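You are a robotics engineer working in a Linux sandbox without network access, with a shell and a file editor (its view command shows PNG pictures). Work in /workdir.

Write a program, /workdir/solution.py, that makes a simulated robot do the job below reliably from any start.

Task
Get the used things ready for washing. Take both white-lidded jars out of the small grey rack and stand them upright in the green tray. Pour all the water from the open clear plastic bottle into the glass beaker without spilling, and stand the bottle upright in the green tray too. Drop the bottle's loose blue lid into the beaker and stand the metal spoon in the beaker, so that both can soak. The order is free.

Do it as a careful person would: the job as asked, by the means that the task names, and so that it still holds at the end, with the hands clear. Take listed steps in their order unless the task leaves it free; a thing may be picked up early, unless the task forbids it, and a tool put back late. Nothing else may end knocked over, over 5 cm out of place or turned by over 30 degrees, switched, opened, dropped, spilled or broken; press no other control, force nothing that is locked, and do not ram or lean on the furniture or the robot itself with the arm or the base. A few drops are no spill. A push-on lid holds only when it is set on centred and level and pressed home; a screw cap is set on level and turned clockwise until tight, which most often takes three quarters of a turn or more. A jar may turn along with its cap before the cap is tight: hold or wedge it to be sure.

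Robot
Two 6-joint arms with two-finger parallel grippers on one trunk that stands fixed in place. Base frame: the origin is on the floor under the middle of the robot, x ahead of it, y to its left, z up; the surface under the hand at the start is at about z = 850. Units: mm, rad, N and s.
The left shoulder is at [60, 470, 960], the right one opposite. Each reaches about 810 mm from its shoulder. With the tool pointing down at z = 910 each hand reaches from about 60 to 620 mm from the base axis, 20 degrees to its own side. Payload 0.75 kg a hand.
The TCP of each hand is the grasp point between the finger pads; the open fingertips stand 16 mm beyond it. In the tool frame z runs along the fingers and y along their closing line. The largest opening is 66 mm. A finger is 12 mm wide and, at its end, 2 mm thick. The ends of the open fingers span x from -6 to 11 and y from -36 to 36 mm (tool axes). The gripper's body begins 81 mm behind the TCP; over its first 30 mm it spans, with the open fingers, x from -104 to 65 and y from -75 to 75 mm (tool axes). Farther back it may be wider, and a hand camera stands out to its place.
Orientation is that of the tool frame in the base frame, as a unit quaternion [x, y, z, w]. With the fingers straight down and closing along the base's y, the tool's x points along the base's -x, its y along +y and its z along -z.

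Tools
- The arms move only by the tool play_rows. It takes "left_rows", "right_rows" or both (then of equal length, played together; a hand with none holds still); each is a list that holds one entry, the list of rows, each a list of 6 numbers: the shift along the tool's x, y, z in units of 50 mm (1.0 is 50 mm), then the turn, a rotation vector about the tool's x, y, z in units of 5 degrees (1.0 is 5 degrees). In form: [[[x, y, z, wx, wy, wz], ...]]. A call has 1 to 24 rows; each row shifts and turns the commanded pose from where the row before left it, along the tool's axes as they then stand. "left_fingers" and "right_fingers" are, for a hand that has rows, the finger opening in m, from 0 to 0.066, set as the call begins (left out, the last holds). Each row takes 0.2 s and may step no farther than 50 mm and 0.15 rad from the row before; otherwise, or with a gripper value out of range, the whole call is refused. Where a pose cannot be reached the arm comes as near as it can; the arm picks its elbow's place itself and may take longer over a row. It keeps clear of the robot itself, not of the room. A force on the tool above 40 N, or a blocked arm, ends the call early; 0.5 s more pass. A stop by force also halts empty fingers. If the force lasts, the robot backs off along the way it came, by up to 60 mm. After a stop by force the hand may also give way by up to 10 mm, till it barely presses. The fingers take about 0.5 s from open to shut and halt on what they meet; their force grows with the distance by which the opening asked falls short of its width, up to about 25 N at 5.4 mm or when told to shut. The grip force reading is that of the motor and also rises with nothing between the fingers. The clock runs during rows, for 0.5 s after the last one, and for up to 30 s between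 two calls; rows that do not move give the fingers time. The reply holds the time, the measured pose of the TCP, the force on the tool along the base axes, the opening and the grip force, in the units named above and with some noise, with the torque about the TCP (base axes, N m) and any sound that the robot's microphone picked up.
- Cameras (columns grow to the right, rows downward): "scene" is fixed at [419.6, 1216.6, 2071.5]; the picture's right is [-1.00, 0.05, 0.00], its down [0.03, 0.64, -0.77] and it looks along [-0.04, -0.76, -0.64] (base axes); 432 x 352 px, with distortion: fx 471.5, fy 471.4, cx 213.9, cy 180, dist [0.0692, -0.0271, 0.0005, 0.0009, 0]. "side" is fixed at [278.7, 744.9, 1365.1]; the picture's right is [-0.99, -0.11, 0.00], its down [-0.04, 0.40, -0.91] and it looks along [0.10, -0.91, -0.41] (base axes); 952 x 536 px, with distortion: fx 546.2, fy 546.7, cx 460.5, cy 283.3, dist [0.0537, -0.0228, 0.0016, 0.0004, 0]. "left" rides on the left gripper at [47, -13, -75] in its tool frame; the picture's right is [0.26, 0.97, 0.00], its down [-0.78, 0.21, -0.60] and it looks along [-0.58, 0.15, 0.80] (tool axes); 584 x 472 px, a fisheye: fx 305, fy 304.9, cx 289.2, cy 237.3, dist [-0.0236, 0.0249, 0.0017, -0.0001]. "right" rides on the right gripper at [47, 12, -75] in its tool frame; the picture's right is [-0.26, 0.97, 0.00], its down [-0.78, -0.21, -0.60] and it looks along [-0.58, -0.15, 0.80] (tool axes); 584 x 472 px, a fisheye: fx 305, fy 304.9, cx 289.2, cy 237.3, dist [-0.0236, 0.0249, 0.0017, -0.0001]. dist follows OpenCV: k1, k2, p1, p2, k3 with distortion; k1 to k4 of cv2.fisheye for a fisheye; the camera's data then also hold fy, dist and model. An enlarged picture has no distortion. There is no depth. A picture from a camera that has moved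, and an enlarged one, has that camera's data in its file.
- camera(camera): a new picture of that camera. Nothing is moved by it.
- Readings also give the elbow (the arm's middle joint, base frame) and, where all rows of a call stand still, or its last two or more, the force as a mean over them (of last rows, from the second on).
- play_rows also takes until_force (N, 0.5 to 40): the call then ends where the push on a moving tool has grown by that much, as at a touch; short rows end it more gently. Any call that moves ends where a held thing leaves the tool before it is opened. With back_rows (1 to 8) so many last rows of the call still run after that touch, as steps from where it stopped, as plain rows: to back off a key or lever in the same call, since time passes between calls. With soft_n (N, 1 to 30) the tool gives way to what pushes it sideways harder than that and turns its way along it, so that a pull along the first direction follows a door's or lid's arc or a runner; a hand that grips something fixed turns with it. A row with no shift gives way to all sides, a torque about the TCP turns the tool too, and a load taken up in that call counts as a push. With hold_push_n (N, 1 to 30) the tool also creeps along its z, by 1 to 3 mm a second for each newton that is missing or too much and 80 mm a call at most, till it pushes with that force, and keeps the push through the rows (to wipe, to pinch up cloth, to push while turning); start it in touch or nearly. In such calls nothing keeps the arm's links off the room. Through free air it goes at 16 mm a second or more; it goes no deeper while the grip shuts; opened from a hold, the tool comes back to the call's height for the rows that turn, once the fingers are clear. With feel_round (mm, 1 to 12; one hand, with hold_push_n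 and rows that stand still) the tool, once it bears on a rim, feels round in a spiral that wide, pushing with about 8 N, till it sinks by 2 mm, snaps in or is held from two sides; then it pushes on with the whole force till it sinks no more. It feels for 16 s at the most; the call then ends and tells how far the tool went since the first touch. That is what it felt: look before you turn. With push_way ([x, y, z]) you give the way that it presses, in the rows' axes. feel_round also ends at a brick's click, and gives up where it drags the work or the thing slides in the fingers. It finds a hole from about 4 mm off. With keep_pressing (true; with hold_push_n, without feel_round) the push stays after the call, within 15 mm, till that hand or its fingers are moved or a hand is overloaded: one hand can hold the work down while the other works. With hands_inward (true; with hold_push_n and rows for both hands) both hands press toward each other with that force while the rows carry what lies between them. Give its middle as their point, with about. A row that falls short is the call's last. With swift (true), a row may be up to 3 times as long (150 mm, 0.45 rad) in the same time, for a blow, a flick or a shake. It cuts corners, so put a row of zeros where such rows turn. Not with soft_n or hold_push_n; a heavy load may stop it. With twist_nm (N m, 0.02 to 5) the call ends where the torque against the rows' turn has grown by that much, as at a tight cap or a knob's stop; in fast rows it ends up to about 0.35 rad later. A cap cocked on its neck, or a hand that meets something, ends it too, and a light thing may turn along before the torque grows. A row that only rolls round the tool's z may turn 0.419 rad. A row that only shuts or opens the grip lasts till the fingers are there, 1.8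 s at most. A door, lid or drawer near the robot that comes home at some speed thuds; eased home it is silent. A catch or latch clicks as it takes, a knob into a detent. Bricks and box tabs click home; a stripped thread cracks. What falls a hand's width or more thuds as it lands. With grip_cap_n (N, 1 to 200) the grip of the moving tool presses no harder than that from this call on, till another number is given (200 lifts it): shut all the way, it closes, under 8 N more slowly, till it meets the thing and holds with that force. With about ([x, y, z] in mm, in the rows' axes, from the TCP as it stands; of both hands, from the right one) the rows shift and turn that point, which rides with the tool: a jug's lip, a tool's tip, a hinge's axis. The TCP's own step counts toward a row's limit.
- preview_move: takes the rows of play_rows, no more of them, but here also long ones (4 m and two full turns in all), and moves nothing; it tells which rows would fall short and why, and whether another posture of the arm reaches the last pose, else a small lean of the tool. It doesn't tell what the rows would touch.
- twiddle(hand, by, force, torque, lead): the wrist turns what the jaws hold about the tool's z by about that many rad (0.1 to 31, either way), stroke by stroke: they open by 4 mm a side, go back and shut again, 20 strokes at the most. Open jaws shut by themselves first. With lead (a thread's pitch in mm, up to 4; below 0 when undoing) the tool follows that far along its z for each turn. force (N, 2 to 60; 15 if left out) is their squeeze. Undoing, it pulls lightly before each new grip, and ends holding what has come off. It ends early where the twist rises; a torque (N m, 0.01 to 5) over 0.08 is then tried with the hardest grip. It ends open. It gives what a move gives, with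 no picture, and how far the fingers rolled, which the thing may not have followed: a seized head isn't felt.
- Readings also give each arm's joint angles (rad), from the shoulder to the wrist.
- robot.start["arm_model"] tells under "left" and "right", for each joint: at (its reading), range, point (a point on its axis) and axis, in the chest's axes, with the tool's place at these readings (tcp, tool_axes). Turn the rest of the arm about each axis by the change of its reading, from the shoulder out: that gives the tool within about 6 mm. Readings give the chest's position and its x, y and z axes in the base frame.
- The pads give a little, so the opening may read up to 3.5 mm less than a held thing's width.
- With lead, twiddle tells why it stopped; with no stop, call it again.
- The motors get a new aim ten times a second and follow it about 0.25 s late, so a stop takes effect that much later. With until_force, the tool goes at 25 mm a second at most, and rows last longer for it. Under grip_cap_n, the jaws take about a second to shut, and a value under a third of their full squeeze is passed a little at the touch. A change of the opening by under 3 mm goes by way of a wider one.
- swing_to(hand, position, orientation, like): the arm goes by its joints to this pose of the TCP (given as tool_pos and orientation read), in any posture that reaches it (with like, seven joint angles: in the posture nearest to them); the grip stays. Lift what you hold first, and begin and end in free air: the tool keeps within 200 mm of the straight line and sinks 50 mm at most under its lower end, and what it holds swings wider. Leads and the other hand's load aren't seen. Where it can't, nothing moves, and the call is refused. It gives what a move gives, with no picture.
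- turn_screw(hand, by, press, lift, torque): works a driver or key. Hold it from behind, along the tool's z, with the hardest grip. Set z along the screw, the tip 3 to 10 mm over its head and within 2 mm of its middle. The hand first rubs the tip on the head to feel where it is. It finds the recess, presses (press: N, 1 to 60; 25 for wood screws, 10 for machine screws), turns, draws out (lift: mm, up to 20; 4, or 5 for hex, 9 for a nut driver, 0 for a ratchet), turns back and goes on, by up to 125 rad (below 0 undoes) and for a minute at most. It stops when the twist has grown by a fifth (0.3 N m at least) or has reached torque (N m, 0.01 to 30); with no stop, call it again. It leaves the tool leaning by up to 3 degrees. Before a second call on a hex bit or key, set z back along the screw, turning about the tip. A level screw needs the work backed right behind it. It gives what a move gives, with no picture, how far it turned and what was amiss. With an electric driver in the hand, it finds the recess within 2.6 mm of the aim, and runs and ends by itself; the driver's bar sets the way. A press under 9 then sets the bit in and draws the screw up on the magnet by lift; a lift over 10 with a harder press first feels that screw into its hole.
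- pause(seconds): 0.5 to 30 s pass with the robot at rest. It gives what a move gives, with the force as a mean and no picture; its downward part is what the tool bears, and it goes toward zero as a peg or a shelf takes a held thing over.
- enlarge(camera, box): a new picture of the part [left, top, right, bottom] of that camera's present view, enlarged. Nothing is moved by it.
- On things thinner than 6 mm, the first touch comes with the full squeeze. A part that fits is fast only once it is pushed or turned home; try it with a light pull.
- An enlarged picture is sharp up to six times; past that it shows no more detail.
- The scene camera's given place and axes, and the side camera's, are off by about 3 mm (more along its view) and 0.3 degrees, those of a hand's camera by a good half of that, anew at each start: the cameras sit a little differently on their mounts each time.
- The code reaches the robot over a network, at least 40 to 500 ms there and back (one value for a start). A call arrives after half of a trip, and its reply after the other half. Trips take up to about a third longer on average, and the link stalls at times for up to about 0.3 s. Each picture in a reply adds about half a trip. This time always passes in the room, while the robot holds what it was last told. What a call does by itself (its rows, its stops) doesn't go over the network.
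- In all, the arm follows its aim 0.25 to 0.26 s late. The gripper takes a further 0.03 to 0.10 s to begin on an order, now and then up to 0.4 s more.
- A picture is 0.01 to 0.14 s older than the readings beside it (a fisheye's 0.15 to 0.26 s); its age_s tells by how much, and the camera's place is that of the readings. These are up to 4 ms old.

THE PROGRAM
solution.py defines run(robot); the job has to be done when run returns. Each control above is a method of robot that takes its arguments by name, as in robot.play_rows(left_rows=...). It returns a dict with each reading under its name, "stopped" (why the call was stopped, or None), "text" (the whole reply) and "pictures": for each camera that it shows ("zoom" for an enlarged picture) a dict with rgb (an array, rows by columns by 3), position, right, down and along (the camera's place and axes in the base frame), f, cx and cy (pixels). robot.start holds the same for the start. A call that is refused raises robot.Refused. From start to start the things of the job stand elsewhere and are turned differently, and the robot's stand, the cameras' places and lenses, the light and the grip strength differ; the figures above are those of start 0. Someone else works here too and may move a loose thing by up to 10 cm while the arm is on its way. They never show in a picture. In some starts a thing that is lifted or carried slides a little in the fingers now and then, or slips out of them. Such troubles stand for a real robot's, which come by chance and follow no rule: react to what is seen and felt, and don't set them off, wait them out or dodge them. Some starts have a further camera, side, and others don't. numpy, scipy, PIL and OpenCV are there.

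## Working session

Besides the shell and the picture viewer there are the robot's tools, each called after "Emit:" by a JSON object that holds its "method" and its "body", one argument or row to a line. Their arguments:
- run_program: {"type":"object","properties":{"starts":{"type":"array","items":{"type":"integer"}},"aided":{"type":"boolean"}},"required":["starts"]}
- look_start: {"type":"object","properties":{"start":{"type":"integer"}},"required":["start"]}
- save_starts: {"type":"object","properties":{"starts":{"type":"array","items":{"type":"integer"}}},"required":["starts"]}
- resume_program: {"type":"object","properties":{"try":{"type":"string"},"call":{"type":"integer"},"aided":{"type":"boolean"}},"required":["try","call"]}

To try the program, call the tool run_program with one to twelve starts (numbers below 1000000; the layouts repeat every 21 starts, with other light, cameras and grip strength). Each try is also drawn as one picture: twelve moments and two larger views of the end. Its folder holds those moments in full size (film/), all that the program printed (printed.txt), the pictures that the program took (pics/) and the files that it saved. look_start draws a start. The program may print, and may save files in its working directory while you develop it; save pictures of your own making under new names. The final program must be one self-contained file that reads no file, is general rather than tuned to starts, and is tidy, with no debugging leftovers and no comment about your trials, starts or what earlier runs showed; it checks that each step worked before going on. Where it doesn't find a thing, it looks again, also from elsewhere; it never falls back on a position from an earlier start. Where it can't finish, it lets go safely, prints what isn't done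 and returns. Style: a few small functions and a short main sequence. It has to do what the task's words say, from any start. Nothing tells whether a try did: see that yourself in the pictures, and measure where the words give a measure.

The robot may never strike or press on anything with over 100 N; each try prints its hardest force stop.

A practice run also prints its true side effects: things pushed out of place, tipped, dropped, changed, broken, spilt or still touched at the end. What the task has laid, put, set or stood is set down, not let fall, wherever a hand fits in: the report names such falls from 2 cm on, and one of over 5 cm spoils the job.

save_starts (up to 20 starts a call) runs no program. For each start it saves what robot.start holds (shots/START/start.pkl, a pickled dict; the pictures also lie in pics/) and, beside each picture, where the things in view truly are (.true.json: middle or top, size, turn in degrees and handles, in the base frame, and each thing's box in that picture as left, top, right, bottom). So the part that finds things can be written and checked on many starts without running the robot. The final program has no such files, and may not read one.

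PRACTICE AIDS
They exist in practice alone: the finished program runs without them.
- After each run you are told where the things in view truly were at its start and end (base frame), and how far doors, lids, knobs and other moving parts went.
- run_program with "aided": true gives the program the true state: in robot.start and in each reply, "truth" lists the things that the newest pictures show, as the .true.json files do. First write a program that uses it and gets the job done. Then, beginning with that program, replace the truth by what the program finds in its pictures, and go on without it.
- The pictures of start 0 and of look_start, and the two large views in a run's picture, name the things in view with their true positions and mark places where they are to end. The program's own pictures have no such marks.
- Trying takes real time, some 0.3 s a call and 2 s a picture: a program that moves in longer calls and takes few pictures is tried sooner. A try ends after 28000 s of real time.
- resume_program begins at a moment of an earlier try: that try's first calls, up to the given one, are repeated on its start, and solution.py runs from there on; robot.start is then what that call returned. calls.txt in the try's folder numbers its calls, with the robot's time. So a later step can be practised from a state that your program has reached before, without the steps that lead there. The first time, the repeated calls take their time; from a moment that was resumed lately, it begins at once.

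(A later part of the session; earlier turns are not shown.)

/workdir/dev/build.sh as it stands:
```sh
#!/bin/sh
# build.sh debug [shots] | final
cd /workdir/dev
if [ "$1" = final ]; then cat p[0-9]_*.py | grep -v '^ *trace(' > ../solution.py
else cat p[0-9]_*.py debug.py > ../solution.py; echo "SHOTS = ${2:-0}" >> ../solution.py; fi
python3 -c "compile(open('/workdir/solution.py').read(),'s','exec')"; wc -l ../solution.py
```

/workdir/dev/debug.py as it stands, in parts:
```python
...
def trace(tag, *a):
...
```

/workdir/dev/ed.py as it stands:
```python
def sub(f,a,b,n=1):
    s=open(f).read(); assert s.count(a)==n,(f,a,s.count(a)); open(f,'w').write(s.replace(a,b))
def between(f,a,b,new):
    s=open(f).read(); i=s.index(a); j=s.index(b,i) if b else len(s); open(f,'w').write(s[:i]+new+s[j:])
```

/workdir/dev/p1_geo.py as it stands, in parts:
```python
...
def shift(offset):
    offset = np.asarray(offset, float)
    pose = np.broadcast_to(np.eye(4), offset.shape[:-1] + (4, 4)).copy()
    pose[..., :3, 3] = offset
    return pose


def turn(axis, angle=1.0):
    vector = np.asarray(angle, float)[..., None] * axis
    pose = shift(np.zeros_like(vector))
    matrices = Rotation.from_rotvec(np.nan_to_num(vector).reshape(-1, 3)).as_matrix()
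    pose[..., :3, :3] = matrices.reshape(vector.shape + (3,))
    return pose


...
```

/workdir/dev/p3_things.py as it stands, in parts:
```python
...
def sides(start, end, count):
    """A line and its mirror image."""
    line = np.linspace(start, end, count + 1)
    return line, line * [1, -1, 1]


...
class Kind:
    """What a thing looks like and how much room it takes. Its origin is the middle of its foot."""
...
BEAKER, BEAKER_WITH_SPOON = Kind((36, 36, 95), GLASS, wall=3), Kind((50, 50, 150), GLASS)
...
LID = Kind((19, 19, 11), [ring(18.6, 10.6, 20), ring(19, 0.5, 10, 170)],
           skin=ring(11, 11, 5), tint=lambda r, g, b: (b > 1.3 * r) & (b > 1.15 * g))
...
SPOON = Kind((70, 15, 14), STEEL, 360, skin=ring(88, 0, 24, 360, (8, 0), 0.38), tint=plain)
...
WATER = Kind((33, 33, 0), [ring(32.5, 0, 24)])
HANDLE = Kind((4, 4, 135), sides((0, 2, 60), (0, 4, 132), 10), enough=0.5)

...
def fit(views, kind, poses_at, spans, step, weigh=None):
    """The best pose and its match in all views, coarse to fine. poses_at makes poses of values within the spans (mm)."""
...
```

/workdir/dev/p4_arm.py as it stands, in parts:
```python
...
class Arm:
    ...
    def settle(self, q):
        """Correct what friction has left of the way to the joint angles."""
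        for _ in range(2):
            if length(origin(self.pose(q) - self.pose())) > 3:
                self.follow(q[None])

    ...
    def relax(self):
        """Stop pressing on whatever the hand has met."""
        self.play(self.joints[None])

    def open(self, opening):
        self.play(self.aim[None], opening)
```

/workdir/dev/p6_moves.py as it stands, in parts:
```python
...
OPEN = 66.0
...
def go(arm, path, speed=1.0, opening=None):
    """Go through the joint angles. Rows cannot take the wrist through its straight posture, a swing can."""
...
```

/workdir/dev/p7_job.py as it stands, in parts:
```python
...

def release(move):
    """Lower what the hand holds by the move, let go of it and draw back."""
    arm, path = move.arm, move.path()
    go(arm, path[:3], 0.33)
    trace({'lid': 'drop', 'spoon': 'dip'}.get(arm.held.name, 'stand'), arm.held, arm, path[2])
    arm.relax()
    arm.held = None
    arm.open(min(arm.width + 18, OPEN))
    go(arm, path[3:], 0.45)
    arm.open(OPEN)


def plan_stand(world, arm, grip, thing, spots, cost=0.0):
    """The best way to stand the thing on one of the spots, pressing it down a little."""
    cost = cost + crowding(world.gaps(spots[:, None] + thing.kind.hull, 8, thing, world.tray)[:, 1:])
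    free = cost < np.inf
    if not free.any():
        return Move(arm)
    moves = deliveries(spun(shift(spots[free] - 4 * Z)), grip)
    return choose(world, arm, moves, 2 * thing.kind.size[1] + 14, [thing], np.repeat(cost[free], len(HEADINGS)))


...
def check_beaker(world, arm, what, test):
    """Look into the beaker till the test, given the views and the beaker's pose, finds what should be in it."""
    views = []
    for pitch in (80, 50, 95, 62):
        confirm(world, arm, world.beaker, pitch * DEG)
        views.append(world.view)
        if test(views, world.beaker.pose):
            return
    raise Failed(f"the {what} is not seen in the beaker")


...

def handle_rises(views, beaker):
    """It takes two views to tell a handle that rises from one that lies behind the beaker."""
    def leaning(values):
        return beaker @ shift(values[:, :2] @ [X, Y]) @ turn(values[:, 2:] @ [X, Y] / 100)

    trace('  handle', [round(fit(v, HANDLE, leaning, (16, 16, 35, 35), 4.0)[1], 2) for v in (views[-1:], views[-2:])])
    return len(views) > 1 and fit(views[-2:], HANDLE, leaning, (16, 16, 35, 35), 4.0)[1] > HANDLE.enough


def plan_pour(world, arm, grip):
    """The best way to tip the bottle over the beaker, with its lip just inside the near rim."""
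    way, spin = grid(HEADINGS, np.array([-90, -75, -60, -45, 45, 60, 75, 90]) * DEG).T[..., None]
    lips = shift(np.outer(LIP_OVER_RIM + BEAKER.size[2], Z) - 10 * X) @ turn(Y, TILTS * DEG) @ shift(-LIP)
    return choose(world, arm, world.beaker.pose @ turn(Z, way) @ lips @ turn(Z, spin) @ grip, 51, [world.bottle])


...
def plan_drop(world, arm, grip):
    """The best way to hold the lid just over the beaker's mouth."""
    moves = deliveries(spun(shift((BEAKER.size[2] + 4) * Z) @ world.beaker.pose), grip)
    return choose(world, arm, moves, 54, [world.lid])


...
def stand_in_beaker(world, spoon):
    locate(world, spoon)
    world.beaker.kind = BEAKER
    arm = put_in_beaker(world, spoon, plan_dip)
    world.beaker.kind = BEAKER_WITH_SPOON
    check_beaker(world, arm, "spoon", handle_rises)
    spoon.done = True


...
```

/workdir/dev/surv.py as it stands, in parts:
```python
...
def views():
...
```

View /workdir/dev/out.png

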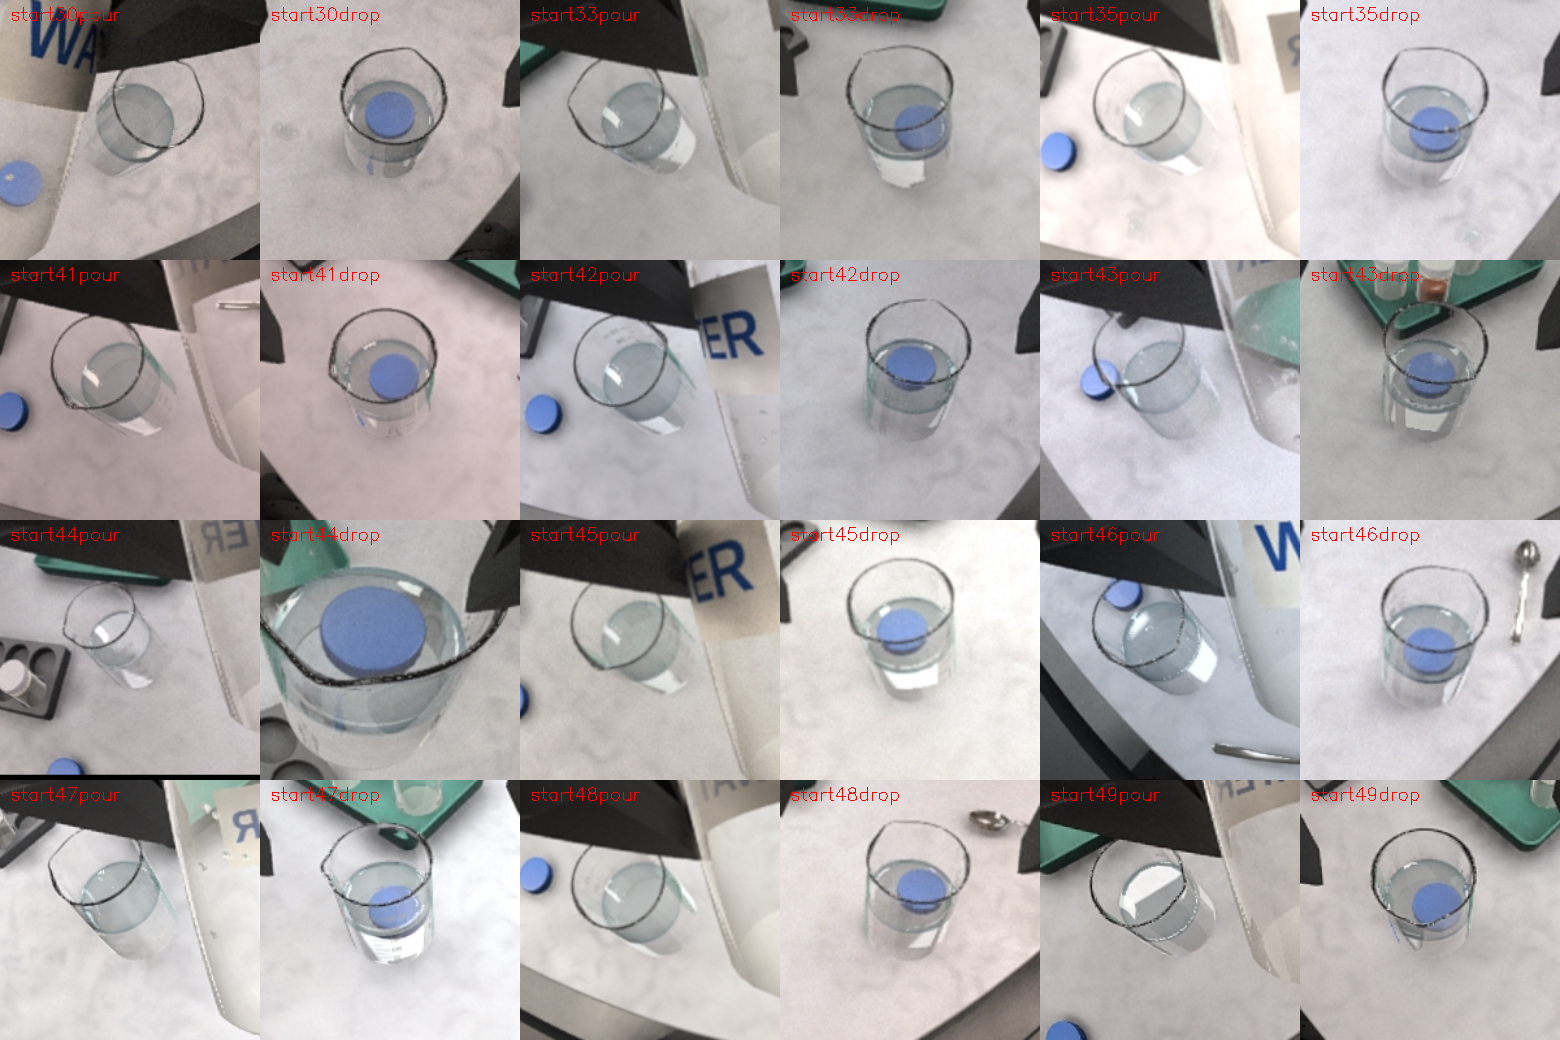

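```bash
cd /workdir/dev; cat > /tmp/e3.py <<'EOF'
import sys; sys.path.insert(0,'/workdir/dev')
from ed import *
sub('p3_things.py','HANDLE = Kind((4, 4, 135), sides((0, 2, 60), (0, 4, 132), 10), enough=0.5)','HANDLE = Kind((3, 3, 35), sides((0, 1.7, -30), (0, 3, 35), 10), enough=0.43)')
between('p7_job.py','def handle_rises(','def plan_pour(','''def handle_on_rim(views, beaker):
    """It takes two views to tell a handle that leans on the rim from one that lies behind the beaker."""
    def leaning(values):
        rim = beaker @ turn(Z, values[:, 0] / 30) @ shift(np.outer(28 + values[:, 1], X) + 94 * Z)
        return rim @ turn((values[:, 2:] / 50 + [0, 0.5]) @ [X, Y])

    trace('  handle', len(views) > 1 and fit(views[-2:], HANDLE, leaning, (95, 6, 14, 14), 4.0)[1])
    return len(views) > 1 and fit(views[-2:], HANDLE, leaning, (95, 6, 14, 14), 4.0)[1] > HANDLE.enough


''')
sub('p7_job.py','"spoon", handle_rises)','"spoon", handle_on_rim)')
sub('p7_job.py','(80, 50, 95, 62)','(80, 60, 95, 68)')
between('p7_job.py','def release(','def plan_stand(','''def release(move):
    """Lower what the hand holds by the move, let go of it and draw back."""
    arm, path = move.arm, move.path()
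    go(arm, path[:3], 0.33)
    over_beaker = arm.held.kind in (LID, SPOON)
    if over_beaker:
        arm.settle(path[2])
    else:
        arm.relax()
    trace({'lid': 'drop', 'spoon': 'dip'}.get(arm.held.name, 'stand'), arm.held, arm, path[2])
    arm.held = None
    arm.open(min(arm.width + (11 if over_beaker else 18), OPEN))
    go(arm, path[3:], 0.45)
    arm.open(OPEN)


''')
sub('p7_job.py','(BEAKER.size[2] + 4) * Z','(BEAKER.size[2] + 10) * Z')
EOF
python3 /tmp/e3.py; ./build.sh debug 0; grep -h "dip spoon" ../runs/013*/trace.txt | head -3
```

```text
1320 ../solution.py
466.1 dip spoon call 228 at [339.7  45.1 967.9] miss [ 0.3 -0.5 -3.2] rot 0.3 w 6.5 F [0.6, 1.0, 7.0] q [0.8 0.6 1.5 1.4 1.  1.2]
375.9 dip spoon call 191 at [460.1 -84.6 967.9] miss [-0.3 -0.2 -2.5] rot 0.6 w 6.8 F [1.9, 0.8, 5.5] q [0.5 0.5 1.5 1.3 1.1 1.2]
350.0 dip spoon call 181 at [341.1 -84.  963.6] miss [-0.6  0.6  1.6] rot 0.5 w 5.8 F [0.6, 3.6, 6.5] q [ 1.1  0.1  1.9 -1.   0.6  1.4]
```

```bash
cd /workdir/dev; python3 - <<'EOF'
from ed import *
sub('p7_job.py','''    over_beaker = arm.held.kind in (LID, SPOON)
    if over_beaker:
''','''    kind = arm.held.kind
    if kind in (LID, SPOON):
''')
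sub('p7_job.py','(11 if over_beaker else 18)','(11 if kind is LID else 18)')
EOF
./build.sh debug 0; cd ../runs; grep -H "Trouble" */printed.txt | sed 's/\/printed.txt//' | grep -v "not to be seen" | awk '{$1=$1};1' | cut -c1-120 | tail -60
```

```text
1320 ../solution.py
008_start0:135 Trouble with: stand the bottle in the tray: the bottle is not seen standing
009_start2:327 Trouble with: stand the spoon in the beaker: the fingers missed the spoon
009_start2:342 Trouble with: stand the spoon in the beaker: the fingers missed the spoon
009_start2:357 Trouble with: stand the spoon in the beaker: the fingers missed the spoon
009_start2:372 Trouble with: stand the spoon in the beaker: the fingers missed the spoon
009_start3:133 Trouble with: stand the bottle in the tray: the bottle is not seen standing
009_start4:311 Trouble with: stand the spoon in the beaker: the fingers missed the spoon
010_start8:424 Trouble with: stand the spoon in the beaker: the spoon is not where it is seen from afar
010_start8:612 Trouble with: stand the spoon in the beaker: the spoon is not where it is seen from afar
010_start8:798 Trouble with: stand the spoon in the beaker: the spoon is not where it is seen from afar
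010_start8:979 Trouble with: stand the spoon in the beaker: the spoon is not where it is seen from afar
011_start12:77 Trouble: the right arm does not get there
011_start12:84 Trouble: the right arm does not get there
011_start12:92 Trouble: the right arm does not get there
011_start12:99 Trouble: the right arm does not get there
011_start13:73 Trouble: the right arm does not get there
011_start13:80 Trouble: the right arm does not get there
011_start13:88 Trouble: the right arm does not get there
011_start13:94 Trouble: the right arm does not get there
011_start13:170 Trouble: it found no way there; nothing moved
011_start13:177 Trouble: row 2 steps farther than a row can; nothing moved
011_start13:319 Trouble: there is no way to take the spoon
011_start13:322 Trouble: there is no way to take the spoon
011_start13:323 Trouble: there is no way to take the spoon
011_start13:325 Trouble: there is no way to take the spoon
011_start14:132 Trouble: the right arm does not get there
011_start14:147 Trouble: the right arm does not get there
011_start14:155 Trouble: the right arm does not get there
011_start14:162 Trouble: the right arm does not get there
011_start14:164 Trouble: the right arm does not get there
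011_start14:165 Trouble: the right arm does not get there
011_start14:167 Trouble: the right arm does not get there
011_start14:168 Trouble: the right arm does not get there
011_start14:371 Trouble: the bottle slipped out of the fingers
011_start14:400 Trouble: the right arm was stopped (stopped in row 7 (right hand): the force on the tool passed its limi
011_start14:412 Trouble: the right arm was stopped (stopped in row 8 (right hand): the force on the tool passed its limi
011_start14:428 Trouble: the spoon slipped out of the fingers
011_start18:302 Trouble: the spoon slipped out of the fingers
011_start18:341 Trouble: the spoon slipped out of the fingers
011_start18:353 Trouble: there is no way to take the spoon
011_start18:362 Trouble: there is no way to take the spoon
011_start19:209 Trouble: the fingers missed the first jar
011_start19:283 Trouble: the fingers missed the first jar
011_start19:356 Trouble: the fingers missed the first jar
011_start19:429 Trouble: the fingers missed the first jar
011_start21:147 Trouble: the right arm does not get there
011_start21:166 Trouble: the right arm does not get there
011_start22:396 Trouble: the fingers missed the spoon
011_start8:74 Trouble: the bottle slipped out of the fingers
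012_start30:334 Trouble: the spoon slipped out of the fingers
012_start32:260 Trouble: the right arm was stopped (stopped in row 4 (right hand): the force on the tool passed its limi
012_start33:368 Trouble: the fingers missed the spoon
013_start30:324 Trouble: the fingers missed the spoon
013_start30:367 Trouble: the spoon slipped out of the fingers
013_start30:499 Trouble: the spoon is not seen in the beaker
013_start41:345 Trouble: the spoon is not seen in the beaker
013_start46:338 Trouble: the spoon is not seen in the beaker
013_start47:294 Trouble: the fingers missed the spoon
013_start48:341 Trouble: the spoon is not seen in the beaker
```

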